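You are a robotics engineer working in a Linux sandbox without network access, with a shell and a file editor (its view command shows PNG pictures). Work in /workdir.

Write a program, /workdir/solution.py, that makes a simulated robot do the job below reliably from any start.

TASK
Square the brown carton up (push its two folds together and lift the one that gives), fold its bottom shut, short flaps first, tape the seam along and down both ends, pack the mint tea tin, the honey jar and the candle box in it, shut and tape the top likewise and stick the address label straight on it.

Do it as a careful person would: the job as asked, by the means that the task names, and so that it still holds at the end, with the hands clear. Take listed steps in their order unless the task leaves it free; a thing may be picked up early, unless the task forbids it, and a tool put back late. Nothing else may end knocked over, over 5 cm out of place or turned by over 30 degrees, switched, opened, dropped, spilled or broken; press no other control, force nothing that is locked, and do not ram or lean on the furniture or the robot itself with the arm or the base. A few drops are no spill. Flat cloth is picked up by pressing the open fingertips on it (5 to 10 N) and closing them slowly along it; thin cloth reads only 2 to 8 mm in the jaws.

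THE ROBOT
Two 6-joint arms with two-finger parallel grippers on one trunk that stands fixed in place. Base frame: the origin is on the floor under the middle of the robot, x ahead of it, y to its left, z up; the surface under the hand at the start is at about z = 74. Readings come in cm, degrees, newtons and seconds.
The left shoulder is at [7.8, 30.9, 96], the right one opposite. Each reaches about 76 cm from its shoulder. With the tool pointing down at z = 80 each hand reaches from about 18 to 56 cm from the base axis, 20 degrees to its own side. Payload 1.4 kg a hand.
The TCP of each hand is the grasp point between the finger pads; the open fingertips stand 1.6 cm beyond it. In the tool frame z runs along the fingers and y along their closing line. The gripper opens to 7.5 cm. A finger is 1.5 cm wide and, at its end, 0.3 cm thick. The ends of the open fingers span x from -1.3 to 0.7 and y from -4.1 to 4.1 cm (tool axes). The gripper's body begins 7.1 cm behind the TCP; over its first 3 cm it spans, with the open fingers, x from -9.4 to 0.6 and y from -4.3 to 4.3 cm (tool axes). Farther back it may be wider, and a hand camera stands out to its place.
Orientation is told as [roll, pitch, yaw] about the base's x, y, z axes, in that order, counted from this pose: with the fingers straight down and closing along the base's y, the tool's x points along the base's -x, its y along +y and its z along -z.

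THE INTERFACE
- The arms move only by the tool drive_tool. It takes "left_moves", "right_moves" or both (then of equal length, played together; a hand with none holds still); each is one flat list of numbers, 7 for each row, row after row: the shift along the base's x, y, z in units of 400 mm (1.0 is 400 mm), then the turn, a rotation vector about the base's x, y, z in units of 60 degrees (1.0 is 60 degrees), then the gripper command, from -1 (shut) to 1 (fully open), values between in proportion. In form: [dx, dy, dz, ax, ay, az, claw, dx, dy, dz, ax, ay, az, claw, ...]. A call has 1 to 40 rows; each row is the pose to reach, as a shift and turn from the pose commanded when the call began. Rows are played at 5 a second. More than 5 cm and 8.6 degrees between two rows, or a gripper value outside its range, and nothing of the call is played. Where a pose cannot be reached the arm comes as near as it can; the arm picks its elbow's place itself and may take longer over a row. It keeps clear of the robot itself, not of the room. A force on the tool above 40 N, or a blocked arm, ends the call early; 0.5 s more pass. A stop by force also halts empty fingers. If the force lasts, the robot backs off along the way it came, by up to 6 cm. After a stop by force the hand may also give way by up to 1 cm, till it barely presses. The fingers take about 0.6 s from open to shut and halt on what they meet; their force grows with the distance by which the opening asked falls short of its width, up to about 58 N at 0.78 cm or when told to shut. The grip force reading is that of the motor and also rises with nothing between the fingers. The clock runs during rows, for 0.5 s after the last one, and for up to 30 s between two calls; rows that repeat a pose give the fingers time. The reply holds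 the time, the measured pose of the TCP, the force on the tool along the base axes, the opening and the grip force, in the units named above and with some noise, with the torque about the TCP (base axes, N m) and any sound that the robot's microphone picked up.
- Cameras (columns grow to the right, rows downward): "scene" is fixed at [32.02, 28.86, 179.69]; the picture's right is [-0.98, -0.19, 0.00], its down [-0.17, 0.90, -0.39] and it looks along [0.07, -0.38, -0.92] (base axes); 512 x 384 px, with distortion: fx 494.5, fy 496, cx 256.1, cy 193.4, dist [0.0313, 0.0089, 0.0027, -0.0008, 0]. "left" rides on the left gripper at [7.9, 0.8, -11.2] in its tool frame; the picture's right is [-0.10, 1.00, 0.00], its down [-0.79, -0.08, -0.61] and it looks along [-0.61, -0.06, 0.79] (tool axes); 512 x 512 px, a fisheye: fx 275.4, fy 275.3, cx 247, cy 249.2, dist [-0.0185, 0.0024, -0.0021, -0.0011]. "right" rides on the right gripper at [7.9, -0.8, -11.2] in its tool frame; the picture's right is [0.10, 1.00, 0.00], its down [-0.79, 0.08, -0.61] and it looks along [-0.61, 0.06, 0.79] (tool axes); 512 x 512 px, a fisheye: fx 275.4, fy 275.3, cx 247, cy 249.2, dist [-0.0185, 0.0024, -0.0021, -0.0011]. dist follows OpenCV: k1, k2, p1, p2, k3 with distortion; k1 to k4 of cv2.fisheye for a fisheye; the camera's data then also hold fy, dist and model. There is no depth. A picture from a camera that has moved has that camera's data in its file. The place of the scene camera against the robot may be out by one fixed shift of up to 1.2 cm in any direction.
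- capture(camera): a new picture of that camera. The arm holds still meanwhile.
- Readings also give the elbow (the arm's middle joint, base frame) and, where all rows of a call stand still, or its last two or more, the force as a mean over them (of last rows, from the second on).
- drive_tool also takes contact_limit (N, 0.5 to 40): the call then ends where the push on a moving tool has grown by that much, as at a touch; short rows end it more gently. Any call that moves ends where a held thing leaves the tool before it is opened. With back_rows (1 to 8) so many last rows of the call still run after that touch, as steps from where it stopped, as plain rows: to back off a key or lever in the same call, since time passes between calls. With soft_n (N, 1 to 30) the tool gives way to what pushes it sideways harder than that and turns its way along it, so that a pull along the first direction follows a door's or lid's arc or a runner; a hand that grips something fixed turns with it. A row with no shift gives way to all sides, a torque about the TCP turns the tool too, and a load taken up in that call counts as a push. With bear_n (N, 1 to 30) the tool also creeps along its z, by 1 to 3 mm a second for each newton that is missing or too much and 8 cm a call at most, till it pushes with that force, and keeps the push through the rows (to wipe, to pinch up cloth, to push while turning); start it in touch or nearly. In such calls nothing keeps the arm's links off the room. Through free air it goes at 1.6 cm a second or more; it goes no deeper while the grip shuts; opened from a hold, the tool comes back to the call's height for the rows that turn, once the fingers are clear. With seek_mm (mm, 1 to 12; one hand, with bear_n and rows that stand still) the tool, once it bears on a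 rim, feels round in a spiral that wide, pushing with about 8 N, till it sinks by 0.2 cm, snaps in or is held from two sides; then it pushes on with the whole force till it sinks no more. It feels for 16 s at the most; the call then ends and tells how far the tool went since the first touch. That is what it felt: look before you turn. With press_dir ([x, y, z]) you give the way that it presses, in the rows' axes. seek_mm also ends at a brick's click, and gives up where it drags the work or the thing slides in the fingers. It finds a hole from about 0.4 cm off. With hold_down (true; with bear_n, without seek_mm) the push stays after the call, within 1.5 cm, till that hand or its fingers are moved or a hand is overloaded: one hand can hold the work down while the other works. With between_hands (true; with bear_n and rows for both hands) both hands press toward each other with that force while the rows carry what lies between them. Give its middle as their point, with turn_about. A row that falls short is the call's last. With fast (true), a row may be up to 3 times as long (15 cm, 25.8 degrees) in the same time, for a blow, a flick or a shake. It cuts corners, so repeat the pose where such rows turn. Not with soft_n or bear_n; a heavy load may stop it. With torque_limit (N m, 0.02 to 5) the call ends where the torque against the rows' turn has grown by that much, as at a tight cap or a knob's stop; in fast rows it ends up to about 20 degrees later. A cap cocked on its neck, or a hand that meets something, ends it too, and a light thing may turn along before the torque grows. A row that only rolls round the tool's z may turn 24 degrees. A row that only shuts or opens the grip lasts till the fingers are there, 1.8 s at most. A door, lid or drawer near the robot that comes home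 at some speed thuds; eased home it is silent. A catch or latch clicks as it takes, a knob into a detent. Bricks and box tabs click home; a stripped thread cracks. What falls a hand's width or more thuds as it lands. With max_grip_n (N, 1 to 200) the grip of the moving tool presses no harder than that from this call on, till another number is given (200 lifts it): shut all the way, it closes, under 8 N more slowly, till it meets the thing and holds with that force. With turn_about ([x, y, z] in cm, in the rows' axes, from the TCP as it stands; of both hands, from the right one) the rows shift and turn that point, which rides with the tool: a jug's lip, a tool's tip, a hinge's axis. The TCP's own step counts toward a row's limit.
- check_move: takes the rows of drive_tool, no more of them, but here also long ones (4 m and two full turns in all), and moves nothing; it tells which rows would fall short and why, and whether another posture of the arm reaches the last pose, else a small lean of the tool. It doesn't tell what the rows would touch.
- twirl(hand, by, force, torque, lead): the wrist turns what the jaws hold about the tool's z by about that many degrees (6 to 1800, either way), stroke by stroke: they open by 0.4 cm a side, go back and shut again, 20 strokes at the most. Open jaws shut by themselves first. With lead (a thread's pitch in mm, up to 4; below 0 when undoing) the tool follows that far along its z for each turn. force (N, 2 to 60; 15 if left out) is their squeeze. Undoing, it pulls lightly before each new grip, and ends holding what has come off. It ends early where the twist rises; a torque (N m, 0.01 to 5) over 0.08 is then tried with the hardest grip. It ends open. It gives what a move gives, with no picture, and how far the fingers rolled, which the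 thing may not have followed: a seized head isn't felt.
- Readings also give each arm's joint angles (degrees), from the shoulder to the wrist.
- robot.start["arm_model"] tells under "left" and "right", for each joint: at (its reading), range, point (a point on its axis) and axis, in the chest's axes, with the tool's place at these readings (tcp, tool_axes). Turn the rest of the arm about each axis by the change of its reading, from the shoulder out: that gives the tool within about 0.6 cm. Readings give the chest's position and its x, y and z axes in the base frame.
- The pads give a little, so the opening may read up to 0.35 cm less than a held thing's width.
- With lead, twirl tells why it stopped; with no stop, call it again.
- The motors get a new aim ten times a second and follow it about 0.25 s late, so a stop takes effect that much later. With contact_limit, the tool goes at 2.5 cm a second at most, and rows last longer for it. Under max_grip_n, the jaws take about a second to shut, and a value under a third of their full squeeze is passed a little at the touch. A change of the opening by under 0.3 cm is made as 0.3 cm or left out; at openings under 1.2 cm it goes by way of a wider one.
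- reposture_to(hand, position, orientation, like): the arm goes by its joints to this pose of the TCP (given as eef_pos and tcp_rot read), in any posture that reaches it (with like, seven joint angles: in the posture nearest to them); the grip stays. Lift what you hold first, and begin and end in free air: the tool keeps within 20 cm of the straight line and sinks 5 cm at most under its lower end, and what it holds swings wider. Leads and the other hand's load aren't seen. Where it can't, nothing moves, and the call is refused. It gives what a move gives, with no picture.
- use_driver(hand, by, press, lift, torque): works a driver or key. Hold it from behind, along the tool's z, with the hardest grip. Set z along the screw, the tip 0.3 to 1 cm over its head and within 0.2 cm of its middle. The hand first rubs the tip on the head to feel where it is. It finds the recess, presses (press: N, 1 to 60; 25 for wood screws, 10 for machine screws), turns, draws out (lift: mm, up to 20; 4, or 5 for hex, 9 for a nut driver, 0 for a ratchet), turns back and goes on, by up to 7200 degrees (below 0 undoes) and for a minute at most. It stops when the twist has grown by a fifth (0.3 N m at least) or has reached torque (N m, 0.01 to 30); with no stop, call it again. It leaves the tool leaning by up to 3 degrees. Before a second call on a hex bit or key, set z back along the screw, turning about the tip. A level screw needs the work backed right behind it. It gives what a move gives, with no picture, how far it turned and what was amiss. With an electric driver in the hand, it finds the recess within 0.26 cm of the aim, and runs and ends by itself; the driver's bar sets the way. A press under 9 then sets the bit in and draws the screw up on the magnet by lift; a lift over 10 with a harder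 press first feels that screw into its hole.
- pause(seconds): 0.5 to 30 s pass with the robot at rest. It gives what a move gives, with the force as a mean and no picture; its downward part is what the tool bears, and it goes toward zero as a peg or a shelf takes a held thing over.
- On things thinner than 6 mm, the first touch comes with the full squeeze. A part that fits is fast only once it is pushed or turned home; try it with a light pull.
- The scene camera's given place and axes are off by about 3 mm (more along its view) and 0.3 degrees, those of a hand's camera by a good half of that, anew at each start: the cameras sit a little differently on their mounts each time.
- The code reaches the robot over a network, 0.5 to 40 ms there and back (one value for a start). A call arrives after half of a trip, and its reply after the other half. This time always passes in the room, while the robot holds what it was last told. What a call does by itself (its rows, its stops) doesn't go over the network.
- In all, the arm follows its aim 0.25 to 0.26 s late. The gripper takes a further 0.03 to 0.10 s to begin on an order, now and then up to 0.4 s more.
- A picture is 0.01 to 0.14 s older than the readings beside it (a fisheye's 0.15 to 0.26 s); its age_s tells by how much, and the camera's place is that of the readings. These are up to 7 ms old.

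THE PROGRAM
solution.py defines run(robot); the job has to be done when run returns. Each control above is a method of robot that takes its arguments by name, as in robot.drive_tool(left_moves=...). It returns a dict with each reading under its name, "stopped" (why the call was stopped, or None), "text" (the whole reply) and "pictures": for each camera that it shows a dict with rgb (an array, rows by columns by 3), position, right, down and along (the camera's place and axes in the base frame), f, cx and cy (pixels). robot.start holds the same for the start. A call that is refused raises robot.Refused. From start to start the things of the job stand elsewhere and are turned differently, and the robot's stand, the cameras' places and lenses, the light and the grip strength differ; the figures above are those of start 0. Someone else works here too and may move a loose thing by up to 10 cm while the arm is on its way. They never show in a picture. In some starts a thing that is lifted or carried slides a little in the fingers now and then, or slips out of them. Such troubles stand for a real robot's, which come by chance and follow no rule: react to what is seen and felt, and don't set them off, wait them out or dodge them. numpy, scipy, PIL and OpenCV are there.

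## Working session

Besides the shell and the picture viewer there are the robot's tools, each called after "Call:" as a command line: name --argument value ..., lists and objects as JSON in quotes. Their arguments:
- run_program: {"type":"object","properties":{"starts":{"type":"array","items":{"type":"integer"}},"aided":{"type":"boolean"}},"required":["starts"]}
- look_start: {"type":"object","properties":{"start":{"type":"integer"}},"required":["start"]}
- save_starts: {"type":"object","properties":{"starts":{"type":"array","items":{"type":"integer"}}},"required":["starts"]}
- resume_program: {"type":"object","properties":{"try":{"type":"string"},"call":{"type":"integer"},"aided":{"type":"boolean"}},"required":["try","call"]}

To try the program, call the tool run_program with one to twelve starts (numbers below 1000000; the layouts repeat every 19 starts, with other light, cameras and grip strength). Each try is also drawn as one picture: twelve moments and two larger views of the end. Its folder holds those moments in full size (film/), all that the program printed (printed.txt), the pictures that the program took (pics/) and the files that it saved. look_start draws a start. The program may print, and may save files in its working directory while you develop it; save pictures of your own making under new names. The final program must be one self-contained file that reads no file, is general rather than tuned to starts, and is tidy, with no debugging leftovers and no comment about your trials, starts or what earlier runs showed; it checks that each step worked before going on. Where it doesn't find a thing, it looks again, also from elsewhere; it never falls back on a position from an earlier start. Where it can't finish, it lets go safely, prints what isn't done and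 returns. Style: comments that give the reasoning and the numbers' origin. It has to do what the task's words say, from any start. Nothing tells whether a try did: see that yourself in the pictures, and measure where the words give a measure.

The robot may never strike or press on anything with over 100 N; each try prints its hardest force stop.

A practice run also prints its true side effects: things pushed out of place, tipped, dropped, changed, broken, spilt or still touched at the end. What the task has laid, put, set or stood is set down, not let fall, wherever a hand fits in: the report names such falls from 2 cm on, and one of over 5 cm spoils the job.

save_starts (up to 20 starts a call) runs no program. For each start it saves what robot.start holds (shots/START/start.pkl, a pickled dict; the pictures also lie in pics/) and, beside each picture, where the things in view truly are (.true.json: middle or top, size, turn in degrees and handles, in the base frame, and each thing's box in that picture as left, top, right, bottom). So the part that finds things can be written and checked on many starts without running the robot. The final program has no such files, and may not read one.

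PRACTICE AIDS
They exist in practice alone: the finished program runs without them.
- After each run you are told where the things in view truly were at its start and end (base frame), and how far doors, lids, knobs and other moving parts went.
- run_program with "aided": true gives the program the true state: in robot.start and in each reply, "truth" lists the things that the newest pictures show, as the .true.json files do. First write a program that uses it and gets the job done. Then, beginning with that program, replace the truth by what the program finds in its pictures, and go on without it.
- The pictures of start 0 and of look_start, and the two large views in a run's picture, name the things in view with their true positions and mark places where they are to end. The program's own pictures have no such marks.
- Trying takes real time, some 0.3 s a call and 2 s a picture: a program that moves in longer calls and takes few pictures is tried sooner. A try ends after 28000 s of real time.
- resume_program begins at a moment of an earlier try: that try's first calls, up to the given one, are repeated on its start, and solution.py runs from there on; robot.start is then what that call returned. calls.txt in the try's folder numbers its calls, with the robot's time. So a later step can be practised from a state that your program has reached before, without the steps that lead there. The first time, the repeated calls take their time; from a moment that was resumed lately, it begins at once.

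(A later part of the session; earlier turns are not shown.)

Call:
run_program --starts '[0,1,2,3,4,5,6,7,8,9]' --aided true

```text
start 0: the program ran to its end; ended at 103 s after 69 calls; force stops 0; side effects: none; picture: runs/079_start0/film.png
truly, at the start (base frame, cm): brown carton middle [40.9, -18.6, 74.2], turned -93.0 degrees; mint tea tin middle [34.6, 16.5, 78.0], turned -92.0 degrees; brown carton inside top [36.7, -18.4, 81.8], turned -93.0 degrees; honey jar middle [34.4, 9.1, 77.8], turned -92.0 degrees; candle box middle [34.1, 1.7, 77.1], turned -2.0 degrees; address label middle [53.9, 17.1, 81.5], turned -107.0 degrees; brown carton back bottom flap middle [31.4, -33.1, 75.1], turned to 0.0 degrees (shut 90.0, open 0.0); brown carton front bottom flap middle [32.3, -18.1, 74.2], turned to 0.0 degrees (shut 90.0, open 0.0); brown carton left bottom flap middle [32.9, -14.7, 74.8], turned to 0.0 degrees (shut 90.0, open 0.0); brown carton back wall middle [40.0, -33.6, 75.1], turned to 178.0 degrees (shut 90.0, open 0.0); brown carton left wall middle [41.1, -15.1, 74.8], turned to 2.0 degrees (shut 90.0, open 0.0); brown carton back top flap middle [48.7, -34.1, 75.1], turned to 0.0 degrees (shut 90.0, open 0.0); brown carton front top flap middle [49.5, -19.1, 74.2], turned to 0.0 degrees (shut 90.0, open 0.0); brown carton left top flap middle [49.3, -15.6, 74.8], turned to 0.0 degrees (shut 90.0, open 0.0); red tape gun middle [44.3, -52.2, 76.9], turned -7.0 degrees; gift tray middle [34.4, 9.1, 74.7], turned -92.0 degrees
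truly, at the end (base frame, cm): brown carton middle [40.9, -18.6, 74.2], turned -93.0 degrees; mint tea tin middle [34.6, 16.5, 78.0], turned -92.0 degrees; brown carton inside top [36.7, -18.4, 81.8], turned -93.0 degrees; honey jar middle [34.4, 9.1, 77.8], turned -92.0 degrees; candle box middle [34.1, 1.7, 77.1], turned -2.0 degrees; address label middle [53.9, 17.1, 81.5], turned -107.0 degrees; brown carton back bottom flap middle [31.4, -33.1, 75.1], turned to 0.0 degrees (shut 90.0, open 0.0); brown carton back wall middle [40.0, -33.6, 75.1], turned to 178.0 degrees (shut 90.0, open 0.0); red tape gun middle [44.3, -52.2, 76.9], turned -7.0 degrees; brown carton back top flap middle [48.7, -34.1, 75.1], turned to 0.0 degrees (shut 90.0, open 0.0); brown carton front bottom flap middle [32.3, -18.1, 74.2], turned to 0.0 degrees (shut 90.0, open 0.0); brown carton left bottom flap middle [32.9, -14.7, 74.8], turned to 0.0 degrees (shut 90.0, open 0.0)
truly, parts that move: brown carton back bottom flap turns from 90 (shut) to 0 (open) degrees: 0 at the start, 0 to 0 on the way, 0 at the end; brown carton front bottom flap turns from 90 (shut) to 0 (open) degrees: 0 at the start, 0 to 0 on the way, 0 at the end; brown carton left bottom flap turns from 90 (shut) to 0 (open) degrees: 0 at the start, 0 to 0 on the way, 0 at the end; brown carton back wall turns from 90 (shut) to 0 (open) degrees: 178 at the start, 178 to 178 on the way, 178 at the end; brown carton left wall turns from 90 (shut) to 0 (open) degrees: 2 at the start, 2 to 2 on the way, 2 at the end; brown carton back top flap turns from 90 (shut) to 0 (open) degrees: 0 at the start, 0 to 0 on the way, 0 at the end; brown carton front top flap turns from 90 (shut) to 0 (open) degrees: 0 at the start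, 0 to 0 on the way, 0 at the end; brown carton left top flap turns from 90 (shut) to 0 (open) degrees: 0 at the start, 0 to 0 on the way, 0 at the end
wall 111 cpu 7

start 1: the program ran to its end; ended at 104 s after 69 calls; force stops 0; side effects: none; picture: runs/079_start1/film.png
truly, at the start (base frame, cm): mint tea tin middle [26.2, 20.3, 78.0], turned -75.0 degrees; brown carton inside top [29.2, -16.3, 81.8], turned -116.0 degrees; honey jar middle [28.1, 13.2, 77.8], turned -75.0 degrees; candle box middle [30.0, 6.0, 77.1], turned 15.0 degrees; address label middle [45.9, 7.9, 81.5], turned -99.0 degrees; brown carton back top flap middle [34.1, -35.4, 75.1], turned to 0.0 degrees (shut 90.0, open 0.0); brown carton front top flap middle [40.7, -22.0, 74.2], turned to 0.0 degrees (shut 90.0, open 0.0); brown carton back wall middle [26.3, -31.6, 75.1], turned to 178.0 degrees (shut 90.0, open 0.0); brown carton left top flap middle [42.0, -18.7, 74.8], turned to 0.0 degrees (shut 90.0, open 0.0); brown carton left wall middle [34.6, -15.0, 74.8], turned to 2.0 degrees (shut 90.0, open 0.0); gift tray middle [28.1, 13.2, 74.7], turned -75.0 degrees; brown carton back bottom flap middle [18.6, -27.7, 75.1], turned to 0.0 degrees (shut 90.0, open 0.0); brown carton front bottom flap middle [25.3, -14.3, 74.2], turned to 0.0 degrees (shut 90.0, open 0.0); brown carton left bottom flap middle [27.2, -11.3, 74.8], turned to 0.0 degrees (shut 90.0, open 0.0); label feeder middle [48.5, 7.6, 77.7], turned -99.0 degrees; leaflet middle [67.0, -26.2, 87.3], turned -100.0 degrees
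truly, at the end (base frame, cm): brown carton middle [33.0, -18.2, 74.2], turned -116.0 degrees; mint tea tin middle [26.2, 20.3, 78.0], turned -75.0 degrees; brown carton inside top [29.2, -16.3, 81.8], turned -116.0 degrees; honey jar middle [28.1, 13.2, 77.8], turned -75.0 degrees; candle box middle [30.0, 6.0, 77.1], turned 15.0 degrees; address label middle [45.9, 7.9, 81.5], turned -99.0 degrees; brown carton back top flap middle [34.1, -35.4, 75.1], turned to 0.0 degrees (shut 90.0, open 0.0); brown carton back wall middle [26.3, -31.6, 75.1], turned to 178.0 degrees (shut 90.0, open 0.0); red tape gun middle [35.8, -57.3, 76.9], turned -18.0 degrees; brown carton back bottom flap middle [18.6, -27.7, 75.1], turned to 0.0 degrees (shut 90.0, open 0.0); brown carton front top flap middle [40.7, -22.0, 74.2], turned to 0.0 degrees (shut 90.0, open 0.0); brown carton left top flap middle [42.0, -18.7, 74.8], turned to 0.0 degrees (shut 90.0, open 0.0); brown carton left wall middle [34.6, -15.0, 74.8], turned to 2.0 degrees (shut 90.0, open 0.0); brown carton front bottom flap middle [25.3, -14.3, 74.2], turned to 0.0 degrees (shut 90.0, open 0.0); gift tray middle [28.1, 13.2, 74.7], turned -75.0 degrees; brown carton left bottom flap middle [27.2, -11.3, 74.8], turned to 0.0 degrees (shut 90.0, open 0.0)
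truly, parts that move: brown carton back top flap turns from 90 (shut) to 0 (open) degrees: 0 at the start, 0 to 0 on the way, 0 at the end; brown carton front top flap turns from 90 (shut) to 0 (open) degrees: 0 at the start, 0 to 0 on the way, 0 at the end; brown carton back wall turns from 90 (shut) to 0 (open) degrees: 178 at the start, 178 to 178 on the way, 178 at the end; brown carton left top flap turns from 90 (shut) to 0 (open) degrees: 0 at the start, 0 to 0 on the way, 0 at the end; brown carton left wall turns from 90 (shut) to 0 (open) degrees: 2 at the start, 2 to 2 on the way, 2 at the end; brown carton back bottom flap turns from 90 (shut) to 0 (open) degrees: 0 at the start, 0 to 0 on the way, 0 at the end; brown carton front bottom flap turns from 90 (shut) to 0 (open) degrees: 0 at the start, 0 to 0 on the way, 0 at the end; brown carton left bottom flap turns from 90 (shut) to 0 (open) degrees: 0 at the start, 0 to 0 on the way, 0 at the end
wall 129 cpu 8

start 2: the program ran to its end; ended at 104 s after 69 calls; force stops 0; side effects: none; picture: runs/079_start2/film.png
truly, at the start (base frame, cm): brown carton middle [33.2, -12.8, 74.2], turned -94.0 degrees; mint tea tin middle [28.1, 5.7, 78.0], turned 95.0 degrees; brown carton inside top [29.0, -12.5, 81.8], turned -94.0 degrees; honey jar middle [27.5, 13.1, 77.8], turned 95.0 degrees; candle box middle [26.8, 20.5, 77.1], turned -175.0 degrees; address label middle [42.4, 10.8, 81.5], turned -73.0 degrees; brown carton left wall middle [33.5, -9.3, 74.8], turned to 2.0 degrees (shut 90.0, open 0.0); gift tray middle [27.5, 13.1, 74.7], turned 95.0 degrees; brown carton left bottom flap middle [25.3, -8.7, 74.8], turned to 0.0 degrees (shut 90.0, open 0.0); brown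 carton front bottom flap middle [24.6, -12.2, 74.2], turned to 0.0 degrees (shut 90.0, open 0.0); label feeder middle [44.9, 11.6, 77.7], turned -73.0 degrees; brown carton left top flap middle [41.7, -9.9, 74.8], turned to 0.0 degrees (shut 90.0, open 0.0); brown carton front top flap middle [41.8, -13.4, 74.2], turned to 0.0 degrees (shut 90.0, open 0.0); brown carton back wall middle [32.1, -27.8, 75.1], turned to 178.0 degrees (shut 90.0, open 0.0); brown carton back bottom flap middle [23.5, -27.1, 75.1], turned to 0.0 degrees (shut 90.0, open 0.0); brown carton back top flap middle [40.7, -28.4, 75.1], turned to 0.0 degrees (shut 90.0, open 0.0)
truly, at the end (base frame, cm): brown carton middle [33.2, -12.8, 74.2], turned -94.0 degrees; mint tea tin middle [28.1, 5.7, 78.0], turned 95.0 degrees; brown carton inside top [29.0, -12.5, 81.8], turned -94.0 degrees; honey jar middle [27.5, 13.1, 77.8], turned 95.0 degrees; candle box middle [26.8, 20.5, 77.1], turned -175.0 degrees; address label middle [42.4, 10.8, 81.5], turned -73.0 degrees; red tape gun middle [35.2, -52.6, 76.9], turned 11.0 degrees; brown carton back wall middle [32.1, -27.8, 75.1], turned to 178.0 degrees (shut 90.0, open 0.0); brown carton back bottom flap middle [23.5, -27.1, 75.1], turned to 0.0 degrees (shut 90.0, open 0.0); brown carton back top flap middle [40.7, -28.4, 75.1], turned to 0.0 degrees (shut 90.0, open 0.0); brown carton front bottom flap middle [24.6, -12.2, 74.2], turned to 0.0 degrees (shut 90.0, open 0.0); gift tray middle [27.5, 13.1, 74.7], turned 95.0 degrees
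truly, parts that move: brown carton left wall turns from 90 (shut) to 0 (open) degrees: 2 at the start, 2 to 2 on the way, 2 at the end; brown carton left bottom flap turns from 90 (shut) to 0 (open) degrees: 0 at the start, 0 to 0 on the way, 0 at the end; brown carton front bottom flap turns from 90 (shut) to 0 (open) degrees: 0 at the start, 0 to 0 on the way, 0 at the end; brown carton left top flap turns from 90 (shut) to 0 (open) degrees: 0 at the start, 0 to 0 on the way, 0 at the end; brown carton front top flap turns from 90 (shut) to 0 (open) degrees: 0 at the start, 0 to 0 on the way, 0 at the end; brown carton back wall turns from 90 (shut) to 0 (open) degrees: 178 at the start, 178 to 178 on the way, 178 at the end; brown carton back bottom flap turns from 90 (shut) to 0 (open) degrees: 0 at the start, 0 to 0 on the way, 0 at the end; brown carton back top flap turns from 90 (shut) to 0 (open) degrees: 0 at the start, 0 to 0 on the way, 0 at the end
wall 123 cpu 8

start 3: the program ran to its end; ended at 105 s after 69 calls; force stops 0; side effects: none; picture: runs/079_start3/film.png
truly, at the start (base frame, cm): brown carton middle [37.5, -16.0, 74.2], turned -90.0 degrees; mint tea tin middle [31.1, 2.7, 78.0], turned 95.0 degrees; brown carton inside top [33.3, -16.0, 81.8], turned -90.0 degrees; honey jar middle [30.4, 10.1, 77.8], turned 95.0 degrees; candle box middle [29.7, 17.5, 77.1], turned -175.0 degrees; address label middle [49.4, 12.0, 81.5], turned -90.0 degrees; gift tray middle [30.4, 10.1, 74.7], turned 95.0 degrees; brown carton back wall middle [37.5, -31.0, 75.1], turned to 178.0 degrees (shut 90.0, open 0.0); brown carton back bottom flap middle [28.9, -31.0, 75.1], turned to 0.0 degrees (shut 90.0, open 0.0); brown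 carton right wall middle [37.5, -34.5, 74.4], turned to 2.0 degrees (shut 90.0, open 0.0); brown carton front bottom flap middle [28.9, -16.0, 74.2], turned to 0.0 degrees (shut 90.0, open 0.0); brown carton left wall middle [37.5, -12.5, 74.8], turned to 2.0 degrees (shut 90.0, open 0.0); brown carton back top flap middle [46.2, -31.0, 75.1], turned to 0.0 degrees (shut 90.0, open 0.0); brown carton right bottom flap middle [29.3, -34.5, 74.4], turned to -0.0 degrees (shut 90.0, open 0.0); brown carton left bottom flap middle [29.3, -12.5, 74.8], turned to 0.0 degrees (shut 90.0, open 0.0); brown carton front top flap middle [46.2, -16.0, 74.2], turned to 0.0 degrees (shut 90.0, open 0.0)
truly, at the end (base frame, cm): brown carton middle [37.5, -16.0, 74.2], turned -90.0 degrees; mint tea tin middle [31.1, 2.7, 78.0], turned 95.0 degrees; brown carton inside top [33.3, -16.0, 81.8], turned -90.0 degrees; honey jar middle [30.4, 10.1, 77.8], turned 95.0 degrees; candle box middle [29.7, 17.5, 77.1], turned -175.0 degrees; address label middle [49.4, 12.0, 81.5], turned -90.0 degrees; brown carton right bottom flap middle [29.3, -34.5, 74.4], turned to -0.0 degrees (shut 90.0, open 0.0); brown carton back bottom flap middle [28.9, -31.0, 75.1], turned to 0.0 degrees (shut 90.0, open 0.0); red tape gun middle [40.5, -55.0, 76.9], turned 0.0 degrees; brown carton right wall middle [37.5, -34.5, 74.4], turned to 2.0 degrees (shut 90.0, open 0.0); brown carton back wall middle [37.5, -31.0, 75.1], turned to 178.0 degrees (shut 90.0, open 0.0); brown carton right top flap middle [45.8, -34.5, 74.4], turned to -0.0 degrees (shut 90.0, open 0.0); brown carton back top flap middle [46.2, -31.0, 75.1], turned to 0.0 degrees (shut 90.0, open 0.0); brown carton front bottom flap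 middle [28.9, -16.0, 74.2], turned to 0.0 degrees (shut 90.0, open 0.0); brown carton left bottom flap middle [29.3, -12.5, 74.8], turned to 0.0 degrees (shut 90.0, open 0.0)
truly, parts that move: brown carton back wall turns from 90 (shut) to 0 (open) degrees: 178 at the start, 178 to 178 on the way, 178 at the end; brown carton back bottom flap turns from 90 (shut) to 0 (open) degrees: 0 at the start, 0 to 0 on the way, 0 at the end; brown carton right wall turns from 90 (shut) to 0 (open) degrees: 2 at the start, 2 to 2 on the way, 2 at the end; brown carton front bottom flap turns from 90 (shut) to 0 (open) degrees: 0 at the start, 0 to 0 on the way, 0 at the end; brown carton left wall turns from 90 (shut) to 0 (open) degrees: 2 at the start, 2 to 2 on the way, 2 at the end; brown carton back top flap turns from 90 (shut) to 0 (open) degrees: 0 at the start, 0 to 0 on the way, 0 at the end; brown carton right bottom flap turns from 90 (shut) to 0 (open) degrees: -0 at the start, -0 to -0 on the way, -0 at the end; brown carton left bottom flap turns from 90 (shut) to 0 (open) degrees: 0 at the start, 0 to 0 on the way, 0 at the end
wall 115 cpu 7

start 4: the program ran to its end; ended at 103 s after 69 calls; force stops 0; side effects: none; picture: runs/079_start4/film.png
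truly, at the start (base frame, cm): brown carton middle [39.3, -21.0, 74.2], turned -99.0 degrees; mint tea tin middle [34.9, 15.4, 78.0], turned -81.0 degrees; brown carton inside top [35.1, -20.4, 81.8], turned -99.0 degrees; honey jar middle [36.0, 8.1, 77.8], turned -81.0 degrees; candle box middle [37.1, 0.8, 77.1], turned 9.0 degrees; address label middle [54.2, 9.6, 81.5], turned -85.0 degrees; brown carton left bottom flap middle [31.7, -16.2, 74.8], turned to 0.0 degrees (shut 90.0, open 0.0); brown carton front bottom flap middle [30.7, -19.6, 74.2], turned to 0.0 degrees (shut 90.0, open 0.0); brown carton left wall middle [39.8, -17.6, 74.8], turned to 2.0 degrees (shut 90.0, open 0.0); brown carton back bottom flap middle [28.4, -34.4, 75.1], turned to 0.0 degrees (shut 90.0, open 0.0); brown carton back wall middle [36.9, -35.8, 75.1], turned to 178.0 degrees (shut 90.0, open 0.0); brown carton left top flap middle [48.0, -18.9, 74.8], turned to 0.0 degrees (shut 90.0, open 0.0); brown carton front top flap middle [47.8, -22.4, 74.2], turned to 0.0 degrees (shut 90.0, open 0.0); brown carton back top flap middle [45.4, -37.2, 75.1], turned to 0.0 degrees (shut 90.0, open 0.0); gift tray middle [36.0, 8.1, 74.7], turned -81.0 degrees
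truly, at the end (base frame, cm): brown carton middle [39.3, -21.0, 74.2], turned -99.0 degrees; mint tea tin middle [34.9, 15.4, 78.0], turned -81.0 degrees; brown carton inside top [35.1, -20.4, 81.8], turned -99.0 degrees; honey jar middle [36.0, 8.1, 77.8], turned -81.0 degrees; candle box middle [37.1, 0.8, 77.1], turned 9.0 degrees; address label middle [54.2, 9.6, 81.5], turned -85.0 degrees; brown carton back bottom flap middle [28.4, -34.4, 75.1], turned to 0.0 degrees (shut 90.0, open 0.0); brown carton back wall middle [36.9, -35.8, 75.1], turned to 178.0 degrees (shut 90.0, open 0.0); brown carton back top flap middle [45.4, -37.2, 75.1], turned to 0.0 degrees (shut 90.0, open 0.0); red tape gun middle [44.9, -59.1, 76.9], turned 11.0 degrees; brown carton front bottom flap middle [30.7, -19.6, 74.2], turned to 0.0 degrees (shut 90.0, open 0.0); brown carton left bottom flap middle [31.7, -16.2, 74.8], turned to 0.0 degrees (shut 90.0, open 0.0); brown carton left wall middle [39.8, -17.6, 74.8], turned to 2.0 degrees (shut 90.0, open 0.0); brown carton front top flap middle [47.8, -22.4, 74.2], turned to 0.0 degrees (shut 90.0, open 0.0); brown carton left top flap middle [48.0, -18.9, 74.8], turned to 0.0 degrees (shut 90.0, open 0.0)
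truly, parts that move: brown carton left bottom flap turns from 90 (shut) to 0 (open) degrees: 0 at the start, 0 to 0 on the way, 0 at the end; brown carton front bottom flap turns from 90 (shut) to 0 (open) degrees: 0 at the start, 0 to 0 on the way, 0 at the end; brown carton left wall turns from 90 (shut) to 0 (open) degrees: 2 at the start, 2 to 2 on the way, 2 at the end; brown carton back bottom flap turns from 90 (shut) to 0 (open) degrees: 0 at the start, 0 to 0 on the way, 0 at the end; brown carton back wall turns from 90 (shut) to 0 (open) degrees: 178 at the start, 178 to 178 on the way, 178 at the end; brown carton left top flap turns from 90 (shut) to 0 (open) degrees: 0 at the start, 0 to 0 on the way, 0 at the end; brown carton front top flap turns from 90 (shut) to 0 (open) degrees: 0 at the start, 0 to 0 on the way, 0 at the end; brown carton back top flap turns from 90 (shut) to 0 (open) degrees: 0 at the start, 0 to 0 on the way, 0 at the end
wall 126 cpu 8

start 5: the program ran to its end; ended at 104 s after 69 calls; force stops 0; side effects: none; picture: runs/079_start5/film.png
truly, at the start (base frame, cm): brown carton middle [43.8, -11.3, 74.2], turned -76.0 degrees; mint tea tin middle [36.4, 19.0, 78.0], turned 79.0 degrees; brown carton inside top [39.8, -12.3, 81.8], turned -76.0 degrees; honey jar middle [37.8, 26.3, 77.8], turned 79.0 degrees; candle box middle [39.2, 33.6, 77.1], turned 169.0 degrees; address label middle [54.4, 15.8, 81.5], turned -74.0 degrees; brown carton left bottom flap middle [35.0, -9.9, 74.8], turned to 0.0 degrees (shut 90.0, open 0.0); brown carton front bottom flap middle [35.5, -13.4, 74.2], turned to 0.0 degrees (shut 90.0, open 0.0); brown carton left wall middle [43.0, -7.9, 74.8], turned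 to 2.0 degrees (shut 90.0, open 0.0); brown carton left top flap middle [51.0, -6.0, 74.8], turned to 0.0 degrees (shut 90.0, open 0.0); brown carton back bottom flap middle [39.0, -27.9, 75.1], turned to 0.0 degrees (shut 90.0, open 0.0); brown carton front top flap middle [52.2, -9.3, 74.2], turned to 0.0 degrees (shut 90.0, open 0.0); brown carton back wall middle [47.4, -25.9, 75.1], turned to 178.0 degrees (shut 90.0, open 0.0); gift tray middle [37.8, 26.3, 74.7], turned 79.0 degrees; brown carton back top flap middle [55.8, -23.8, 75.1], turned to 0.0 degrees (shut 90.0, open 0.0); label feeder middle [56.9, 16.5, 77.7], turned -74.0 degrees
truly, at the end (base frame, cm): brown carton middle [43.8, -11.3, 74.2], turned -76.0 degrees; mint tea tin middle [36.4, 19.0, 78.0], turned 79.0 degrees; brown carton inside top [39.8, -12.3, 81.8], turned -76.0 degrees; honey jar middle [37.8, 26.3, 77.8], turned 79.0 degrees; candle box middle [39.2, 33.6, 77.1], turned 169.0 degrees; address label middle [54.4, 15.8, 81.5], turned -74.0 degrees; red tape gun middle [44.4, -54.4, 76.9], turned 1.0 degrees; brown carton back bottom flap middle [39.0, -27.9, 75.1], turned to 0.0 degrees (shut 90.0, open 0.0); gift tray middle [37.8, 26.3, 74.7], turned 79.0 degrees; brown carton back wall middle [47.4, -25.9, 75.1], turned to 178.0 degrees (shut 90.0, open 0.0)
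truly, parts that move: brown carton left bottom flap turns from 90 (shut) to 0 (open) degrees: 0 at the start, 0 to 0 on the way, 0 at the end; brown carton front bottom flap turns from 90 (shut) to 0 (open) degrees: 0 at the start, 0 to 0 on the way, 0 at the end; brown carton left wall turns from 90 (shut) to 0 (open) degrees: 2 at the start, 2 to 2 on the way, 2 at the end; brown carton left top flap turns from 90 (shut) to 0 (open) degrees: 0 at the start, 0 to 0 on the way, 0 at the end; brown carton back bottom flap turns from 90 (shut) to 0 (open) degrees: 0 at the start, 0 to 0 on the way, 0 at the end; brown carton front top flap turns from 90 (shut) to 0 (open) degrees: 0 at the start, 0 to 0 on the way, 0 at the end; brown carton back wall turns from 90 (shut) to 0 (open) degrees: 178 at the start, 178 to 178 on the way, 178 at the end; brown carton back top flap turns from 90 (shut) to 0 (open) degrees: 0 at the start, 0 to 0 on the way, 0 at the end
wall 121 cpu 8

start 6: the program ran to its end; ended at 106 s after 69 calls; force stops 0; side effects: none; picture: runs/079_start6/film.png
truly, at the start (base frame, cm): mint tea tin middle [35.4, 23.8, 78.0], turned -97.0 degrees; brown carton inside top [45.4, -23.2, 81.8], turned -91.0 degrees; honey jar middle [34.5, 16.4, 77.8], turned -97.0 degrees; candle box middle [33.5, 9.1, 77.1], turned -7.0 degrees; address label middle [48.7, 3.5, 81.5], turned -83.0 degrees; brown carton left bottom flap middle [41.4, -19.6, 74.8], turned to 0.0 degrees (shut 90.0, open 0.0); brown carton front bottom flap middle [40.9, -23.1, 74.2], turned to 0.0 degrees (shut 90.0, open 0.0); brown carton left wall middle [49.6, -19.7, 74.8], turned to 2.0 degrees (shut 90.0, open 0.0); brown carton back bottom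 flap middle [40.7, -38.1, 75.1], turned to 0.0 degrees (shut 90.0, open 0.0); gift tray middle [34.5, 16.4, 74.7], turned -97.0 degrees; brown carton back wall middle [49.3, -38.2, 75.1], turned to 178.0 degrees (shut 90.0, open 0.0); brown carton left top flap middle [57.9, -19.9, 74.8], turned to 0.0 degrees (shut 90.0, open 0.0); brown carton front top flap middle [58.2, -23.4, 74.2], turned to 0.0 degrees (shut 90.0, open 0.0); label feeder middle [51.3, 3.8, 77.7], turned -83.0 degrees; brown carton back top flap middle [57.9, -38.4, 75.1], turned to 0.0 degrees (shut 90.0, open 0.0); leaflet middle [76.8, -26.5, 87.3], turned -93.0 degrees
truly, at the end (base frame, cm): mint tea tin middle [35.4, 23.8, 78.0], turned -97.0 degrees; brown carton inside top [45.4, -23.2, 81.8], turned -91.0 degrees; honey jar middle [34.5, 16.4, 77.8], turned -97.0 degrees; candle box middle [33.5, 9.1, 77.1], turned -7.0 degrees; address label middle [48.7, 3.5, 81.5], turned -83.0 degrees; brown carton back bottom flap middle [40.7, -38.1, 75.1], turned to 0.0 degrees (shut 90.0, open 0.0); red tape gun middle [43.2, -62.3, 76.9], turned 4.0 degrees; brown carton back wall middle [49.3, -38.2, 75.1], turned to 178.0 degrees (shut 90.0, open 0.0); brown carton front bottom flap middle [40.9, -23.1, 74.2], turned to 0.0 degrees (shut 90.0, open 0.0); brown carton left bottom flap middle [41.4, -19.6, 74.8], turned to 0.0 degrees (shut 90.0, open 0.0); gift tray middle [34.5, 16.4, 74.7], turned -97.0 degrees; brown carton back top flap middle [57.9, -38.4, 75.1], turned to 0.0 degrees (shut 90.0, open 0.0)
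truly, parts that move: brown carton left bottom flap turns from 90 (shut) to 0 (open) degrees: 0 at the start, 0 to 0 on the way, 0 at the end; brown carton front bottom flap turns from 90 (shut) to 0 (open) degrees: 0 at the start, 0 to 0 on the way, 0 at the end; brown carton left wall turns from 90 (shut) to 0 (open) degrees: 2 at the start, 2 to 2 on the way, 2 at the end; brown carton back bottom flap turns from 90 (shut) to 0 (open) degrees: 0 at the start, 0 to 0 on the way, 0 at the end; brown carton back wall turns from 90 (shut) to 0 (open) degrees: 178 at the start, 178 to 178 on the way, 178 at the end; brown carton left top flap turns from 90 (shut) to 0 (open) degrees: 0 at the start, 0 to 0 on the way, 0 at the end; brown carton front top flap turns from 90 (shut) to 0 (open) degrees: 0 at the start, 0 to 0 on the way, 0 at the end; brown carton back top flap turns from 90 (shut) to 0 (open) degrees: 0 at the start, 0 to 0 on the way, 0 at the end
wall 129 cpu 7

start 7: the program ran to its end; ended at 107 s after 69 calls; force stops 0; side effects: none; picture: runs/079_start7/film.png
truly, at the start (base frame, cm): brown carton middle [29.7, -19.0, 74.2], turned -93.0 degrees; mint tea tin middle [31.7, 10.4, 78.0], turned 114.0 degrees; brown carton inside top [25.5, -18.7, 81.8], turned -93.0 degrees; honey jar middle [28.8, 17.1, 77.8], turned 114.0 degrees; candle box middle [25.8, 23.9, 77.1], turned -156.0 degrees; address label middle [44.7, 3.8, 81.5], turned -92.0 degrees; gift tray middle [28.8, 17.1, 74.7], turned 114.0 degrees; brown carton left wall middle [29.9, -15.5, 74.8], turned to 2.0 degrees (shut 90.0, open 0.0); brown carton left bottom flap middle [21.7, -15.0, 74.8], turned to 0.0 degrees (shut 90.0, open 0.0);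 brown carton left top flap middle [38.2, -15.9, 74.8], turned to 0.0 degrees (shut 90.0, open 0.0); label feeder middle [47.2, 3.7, 77.7], turned -92.0 degrees; brown carton front bottom flap middle [21.1, -18.5, 74.2], turned to 0.0 degrees (shut 90.0, open 0.0); brown carton front top flap middle [38.4, -19.5, 74.2], turned to 0.0 degrees (shut 90.0, open 0.0); brown carton back wall middle [28.9, -33.9, 75.1], turned to 178.0 degrees (shut 90.0, open 0.0); brown carton back bottom flap middle [20.3, -33.4, 75.1], turned to 0.0 degrees (shut 90.0, open 0.0); brown carton back top flap middle [37.5, -34.4, 75.1], turned to 0.0 degrees (shut 90.0, open 0.0)
truly, at the end (base frame, cm): brown carton middle [29.7, -19.0, 74.2], turned -93.0 degrees; mint tea tin middle [31.7, 10.4, 78.0], turned 114.0 degrees; brown carton inside top [25.5, -18.7, 81.8], turned -93.0 degrees; honey jar middle [28.8, 17.1, 77.8], turned 114.0 degrees; candle box middle [25.8, 23.9, 77.1], turned -156.0 degrees; address label middle [44.7, 3.8, 81.5], turned -92.0 degrees; brown carton right wall middle [28.7, -37.5, 74.4], turned to 2.0 degrees (shut 90.0, open 0.0); brown carton back wall middle [28.9, -33.9, 75.1], turned to 178.0 degrees (shut 90.0, open 0.0); brown carton right bottom flap middle [20.4, -37.0, 74.4], turned to -0.0 degrees (shut 90.0, open 0.0); brown carton back bottom flap middle [20.3, -33.4, 75.1], turned to 0.0 degrees (shut 90.0, open 0.0); brown carton right top flap middle [36.9, -37.9, 74.4], turned to -0.0 degrees (shut 90.0, open 0.0); brown carton back top flap middle [37.5, -34.4, 75.1], turned to 0.0 degrees (shut 90.0, open 0.0); red tape gun middle [32.8, -60.2, 76.9], turned 9.0 degrees; brown carton front bottom flap middle [21.1, -18.5, 74.2],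 turned to 0.0 degrees (shut 90.0, open 0.0); brown carton front top flap middle [38.4, -19.5, 74.2], turned to 0.0 degrees (shut 90.0, open 0.0); gift tray middle [28.8, 17.1, 74.7], turned 114.0 degrees
truly, parts that move: brown carton left wall turns from 90 (shut) to 0 (open) degrees: 2 at the start, 2 to 2 on the way, 2 at the end; brown carton left bottom flap turns from 90 (shut) to 0 (open) degrees: 0 at the start, 0 to 0 on the way, 0 at the end; brown carton left top flap turns from 90 (shut) to 0 (open) degrees: 0 at the start, 0 to 0 on the way, 0 at the end; brown carton front bottom flap turns from 90 (shut) to 0 (open) degrees: 0 at the start, 0 to 0 on the way, 0 at the end; brown carton front top flap turns from 90 (shut) to 0 (open) degrees: 0 at the start, 0 to 0 on the way, 0 at the end; brown carton back wall turns from 90 (shut) to 0 (open) degrees: 178 at the start, 178 to 178 on the way, 178 at the end; brown carton back bottom flap turns from 90 (shut) to 0 (open) degrees: 0 at the start, 0 to 0 on the way, 0 at the end; brown carton back top flap turns from 90 (shut) to 0 (open) degrees: 0 at the start, 0 to 0 on the way, 0 at the end
wall 124 cpu 7

start 8: the program ran to its end; ended at 105 s after 69 calls; force stops 0; side effects: none; picture: runs/079_start8/film.png
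truly, at the start (base frame, cm): mint tea tin middle [26.8, 19.5, 78.0], turned -85.0 degrees; brown carton inside top [30.8, -17.6, 81.8], turned -119.0 degrees; honey jar middle [27.4, 12.1, 77.8], turned -85.0 degrees; candle box middle [28.1, 4.8, 77.1], turned 5.0 degrees; address label middle [43.6, 6.5, 81.5], turned -94.0 degrees; gift tray middle [27.4, 12.1, 74.7], turned -85.0 degrees; brown carton left bottom flap middle [29.0, -12.6, 74.8], turned to 0.0 degrees (shut 90.0, open 0.0); brown carton front bottom flap middle [26.9, -15.5, 74.2], turned to 0.0 degrees (shut 90.0, open 0.0); brown carton left wall middle [36.2, -16.6, 74.8], turned to 2.0 degrees (shut 90.0, open 0.0); label feeder middle [46.2, 6.4, 77.7], turned -94.0 degrees; brown carton back bottom flap middle [19.6, -28.5, 75.1], turned to 0.0 degrees (shut 90.0, open 0.0); brown carton left top flap middle [43.4, -20.7, 74.8], turned to 0.0 degrees (shut 90.0, open 0.0); brown carton back wall middle [27.1, -32.8, 75.1], turned to 178.0 degrees (shut 90.0, open 0.0); brown carton front top flap middle [42.0, -23.9, 74.2], turned to 0.0 degrees (shut 90.0, open 0.0); brown carton back top flap middle [34.6, -37.0, 75.1], turned to 0.0 degrees (shut 90.0, open 0.0); leaflet middle [65.5, -7.0, 87.3], turned -90.0 degrees
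truly, at the end (base frame, cm): brown carton middle [34.4, -19.7, 74.2], turned -119.0 degrees; mint tea tin middle [26.8, 19.5, 78.0], turned -85.0 degrees; brown carton inside top [30.8, -17.6, 81.8], turned -119.0 degrees; honey jar middle [27.4, 12.1, 77.8], turned -85.0 degrees; candle box middle [28.1, 4.8, 77.1], turned 5.0 degrees; address label middle [43.6, 6.5, 81.5], turned -94.0 degrees; red tape gun middle [31.8, -55.0, 76.9], turned 7.0 degrees; brown carton back top flap middle [34.6, -37.0, 75.1], turned to 0.0 degrees (shut 90.0, open 0.0); brown carton back wall middle [27.1, -32.8, 75.1], turned to 178.0 degrees (shut 90.0, open 0.0); brown carton back bottom flap middle [19.6, -28.5, 75.1], turned to 0.0 degrees (shut 90.0, open 0.0); brown carton front top flap middle [42.0, -23.9, 74.2], turned to 0.0 degrees (shut 90.0, open 0.0); brown carton left top flap middle [43.4, -20.7, 74.8], turned to 0.0 degrees (shut 90.0, open 0.0); brown carton left wall middle [36.2, -16.6, 74.8], turned to 2.0 degrees (shut 90.0, open 0.0); brown carton front bottom flap middle [26.9, -15.5, 74.2], turned to 0.0 degrees (shut 90.0, open 0.0); brown carton left bottom flap middle [29.0, -12.6, 74.8], turned to 0.0 degrees (shut 90.0, open 0.0)
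truly, parts that move: brown carton left bottom flap turns from 90 (shut) to 0 (open) degrees: 0 at the start, 0 to 0 on the way, 0 at the end; brown carton front bottom flap turns from 90 (shut) to 0 (open) degrees: 0 at the start, 0 to 0 on the way, 0 at the end; brown carton left wall turns from 90 (shut) to 0 (open) degrees: 2 at the start, 2 to 2 on the way, 2 at the end; brown carton back bottom flap turns from 90 (shut) to 0 (open) degrees: 0 at the start, 0 to 0 on the way, 0 at the end; brown carton left top flap turns from 90 (shut) to 0 (open) degrees: 0 at the start, 0 to 0 on the way, 0 at the end; brown carton back wall turns from 90 (shut) to 0 (open) degrees: 178 at the start, 178 to 178 on the way, 178 at the end; brown carton front top flap turns from 90 (shut) to 0 (open) degrees: 0 at the start, 0 to 0 on the way, 0 at the end; brown carton back top flap turns from 90 (shut) to 0 (open) degrees: 0 at the start, 0 to 0 on the way, 0 at the end
wall 129 cpu 8

start 9: the program ran to its end; ended at 104 s after 69 calls; force stops 0; side effects: none; picture: runs/079_start9/film.png
truly, at the start (base frame, cm): brown carton middle [34.6, -24.7, 74.2], turned -117.0 degrees; mint tea tin middle [27.6, 5.9, 78.0], turned 96.0 degrees; brown carton inside top [30.9, -22.8, 81.8], turned -117.0 degrees; honey jar middle [26.8, 13.2, 77.8], turned 96.0 degrees; candle box middle [26.0, 20.6, 77.1], turned -174.0 degrees; address label middle [44.8, 10.1, 81.5], turned -92.0 degrees; brown carton left wall middle [36.2, -21.6, 74.8], turned to 2.0 degrees (shut 90.0, open 0.0); brown carton left bottom flap middle [28.9, -17.8, 74.8], turned to 0.0 degrees (shut 90.0, open 0.0); brown carton front bottom flap middle [26.9, -20.7, 74.2],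 turned to 0.0 degrees (shut 90.0, open 0.0); brown carton left top flap middle [43.5, -25.3, 74.8], turned to 0.0 degrees (shut 90.0, open 0.0); brown carton front top flap middle [42.3, -28.6, 74.2], turned to 0.0 degrees (shut 90.0, open 0.0); brown carton back wall middle [27.8, -38.0, 75.1], turned to 178.0 degrees (shut 90.0, open 0.0); brown carton back bottom flap middle [20.1, -34.1, 75.1], turned to 0.0 degrees (shut 90.0, open 0.0); brown carton back top flap middle [35.4, -42.0, 75.1], turned to 0.0 degrees (shut 90.0, open 0.0); leaflet middle [62.2, -22.2, 87.3], turned -92.0 degrees; gift tray middle [26.8, 13.2, 74.7], turned 96.0 degrees
truly, at the end (base frame, cm): brown carton middle [34.6, -24.7, 74.2], turned -117.0 degrees; mint tea tin middle [27.6, 5.9, 78.0], turned 96.0 degrees; brown carton inside top [30.9, -22.8, 81.8], turned -117.0 degrees; honey jar middle [26.8, 13.2, 77.8], turned 96.0 degrees; candle box middle [26.0, 20.6, 77.1], turned -174.0 degrees; address label middle [44.8, 10.1, 81.5], turned -92.0 degrees; brown carton back wall middle [27.8, -38.0, 75.1], turned to 178.0 degrees (shut 90.0, open 0.0); brown carton back top flap middle [35.4, -42.0, 75.1], turned to 0.0 degrees (shut 90.0, open 0.0); brown carton back bottom flap middle [20.1, -34.1, 75.1], turned to 0.0 degrees (shut 90.0, open 0.0); brown carton right bottom flap middle [18.8, -37.4, 74.4], turned to -0.0 degrees (shut 90.0, open 0.0); red tape gun middle [34.1, -64.2, 76.9], turned 0.0 degrees; brown carton front top flap middle [42.3, -28.6, 74.2], turned to 0.0 degrees (shut 90.0, open 0.0); brown carton left wall middle [36.2, -21.6, 74.8], turned to 2.0 degrees (shut 90.0, open 0.0); brown carton front bottom flap middle [26.9, -20.7, 74.2], turned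 to 0.0 degrees (shut 90.0, open 0.0); brown carton left top flap middle [43.5, -25.3, 74.8], turned to 0.0 degrees (shut 90.0, open 0.0); brown carton left bottom flap middle [28.9, -17.8, 74.8], turned to 0.0 degrees (shut 90.0, open 0.0)
truly, parts that move: brown carton left wall turns from 90 (shut) to 0 (open) degrees: 2 at the start, 2 to 2 on the way, 2 at the end; brown carton left bottom flap turns from 90 (shut) to 0 (open) degrees: 0 at the start, 0 to 0 on the way, 0 at the end; brown carton front bottom flap turns from 90 (shut) to 0 (open) degrees: 0 at the start, 0 to 0 on the way, 0 at the end; brown carton left top flap turns from 90 (shut) to 0 (open) degrees: 0 at the start, 0 to 0 on the way, 0 at the end; brown carton front top flap turns from 90 (shut) to 0 (open) degrees: 0 at the start, 0 to 0 on the way, 0 at the end; brown carton back wall turns from 90 (shut) to 0 (open) degrees: 178 at the start, 178 to 178 on the way, 178 at the end; brown carton back bottom flap turns from 90 (shut) to 0 (open) degrees: 0 at the start, 0 to 0 on the way, 0 at the end; brown carton back top flap turns from 90 (shut) to 0 (open) degrees: 0 at the start, 0 to 0 on the way, 0 at the end
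wall 119 cpu 7
```

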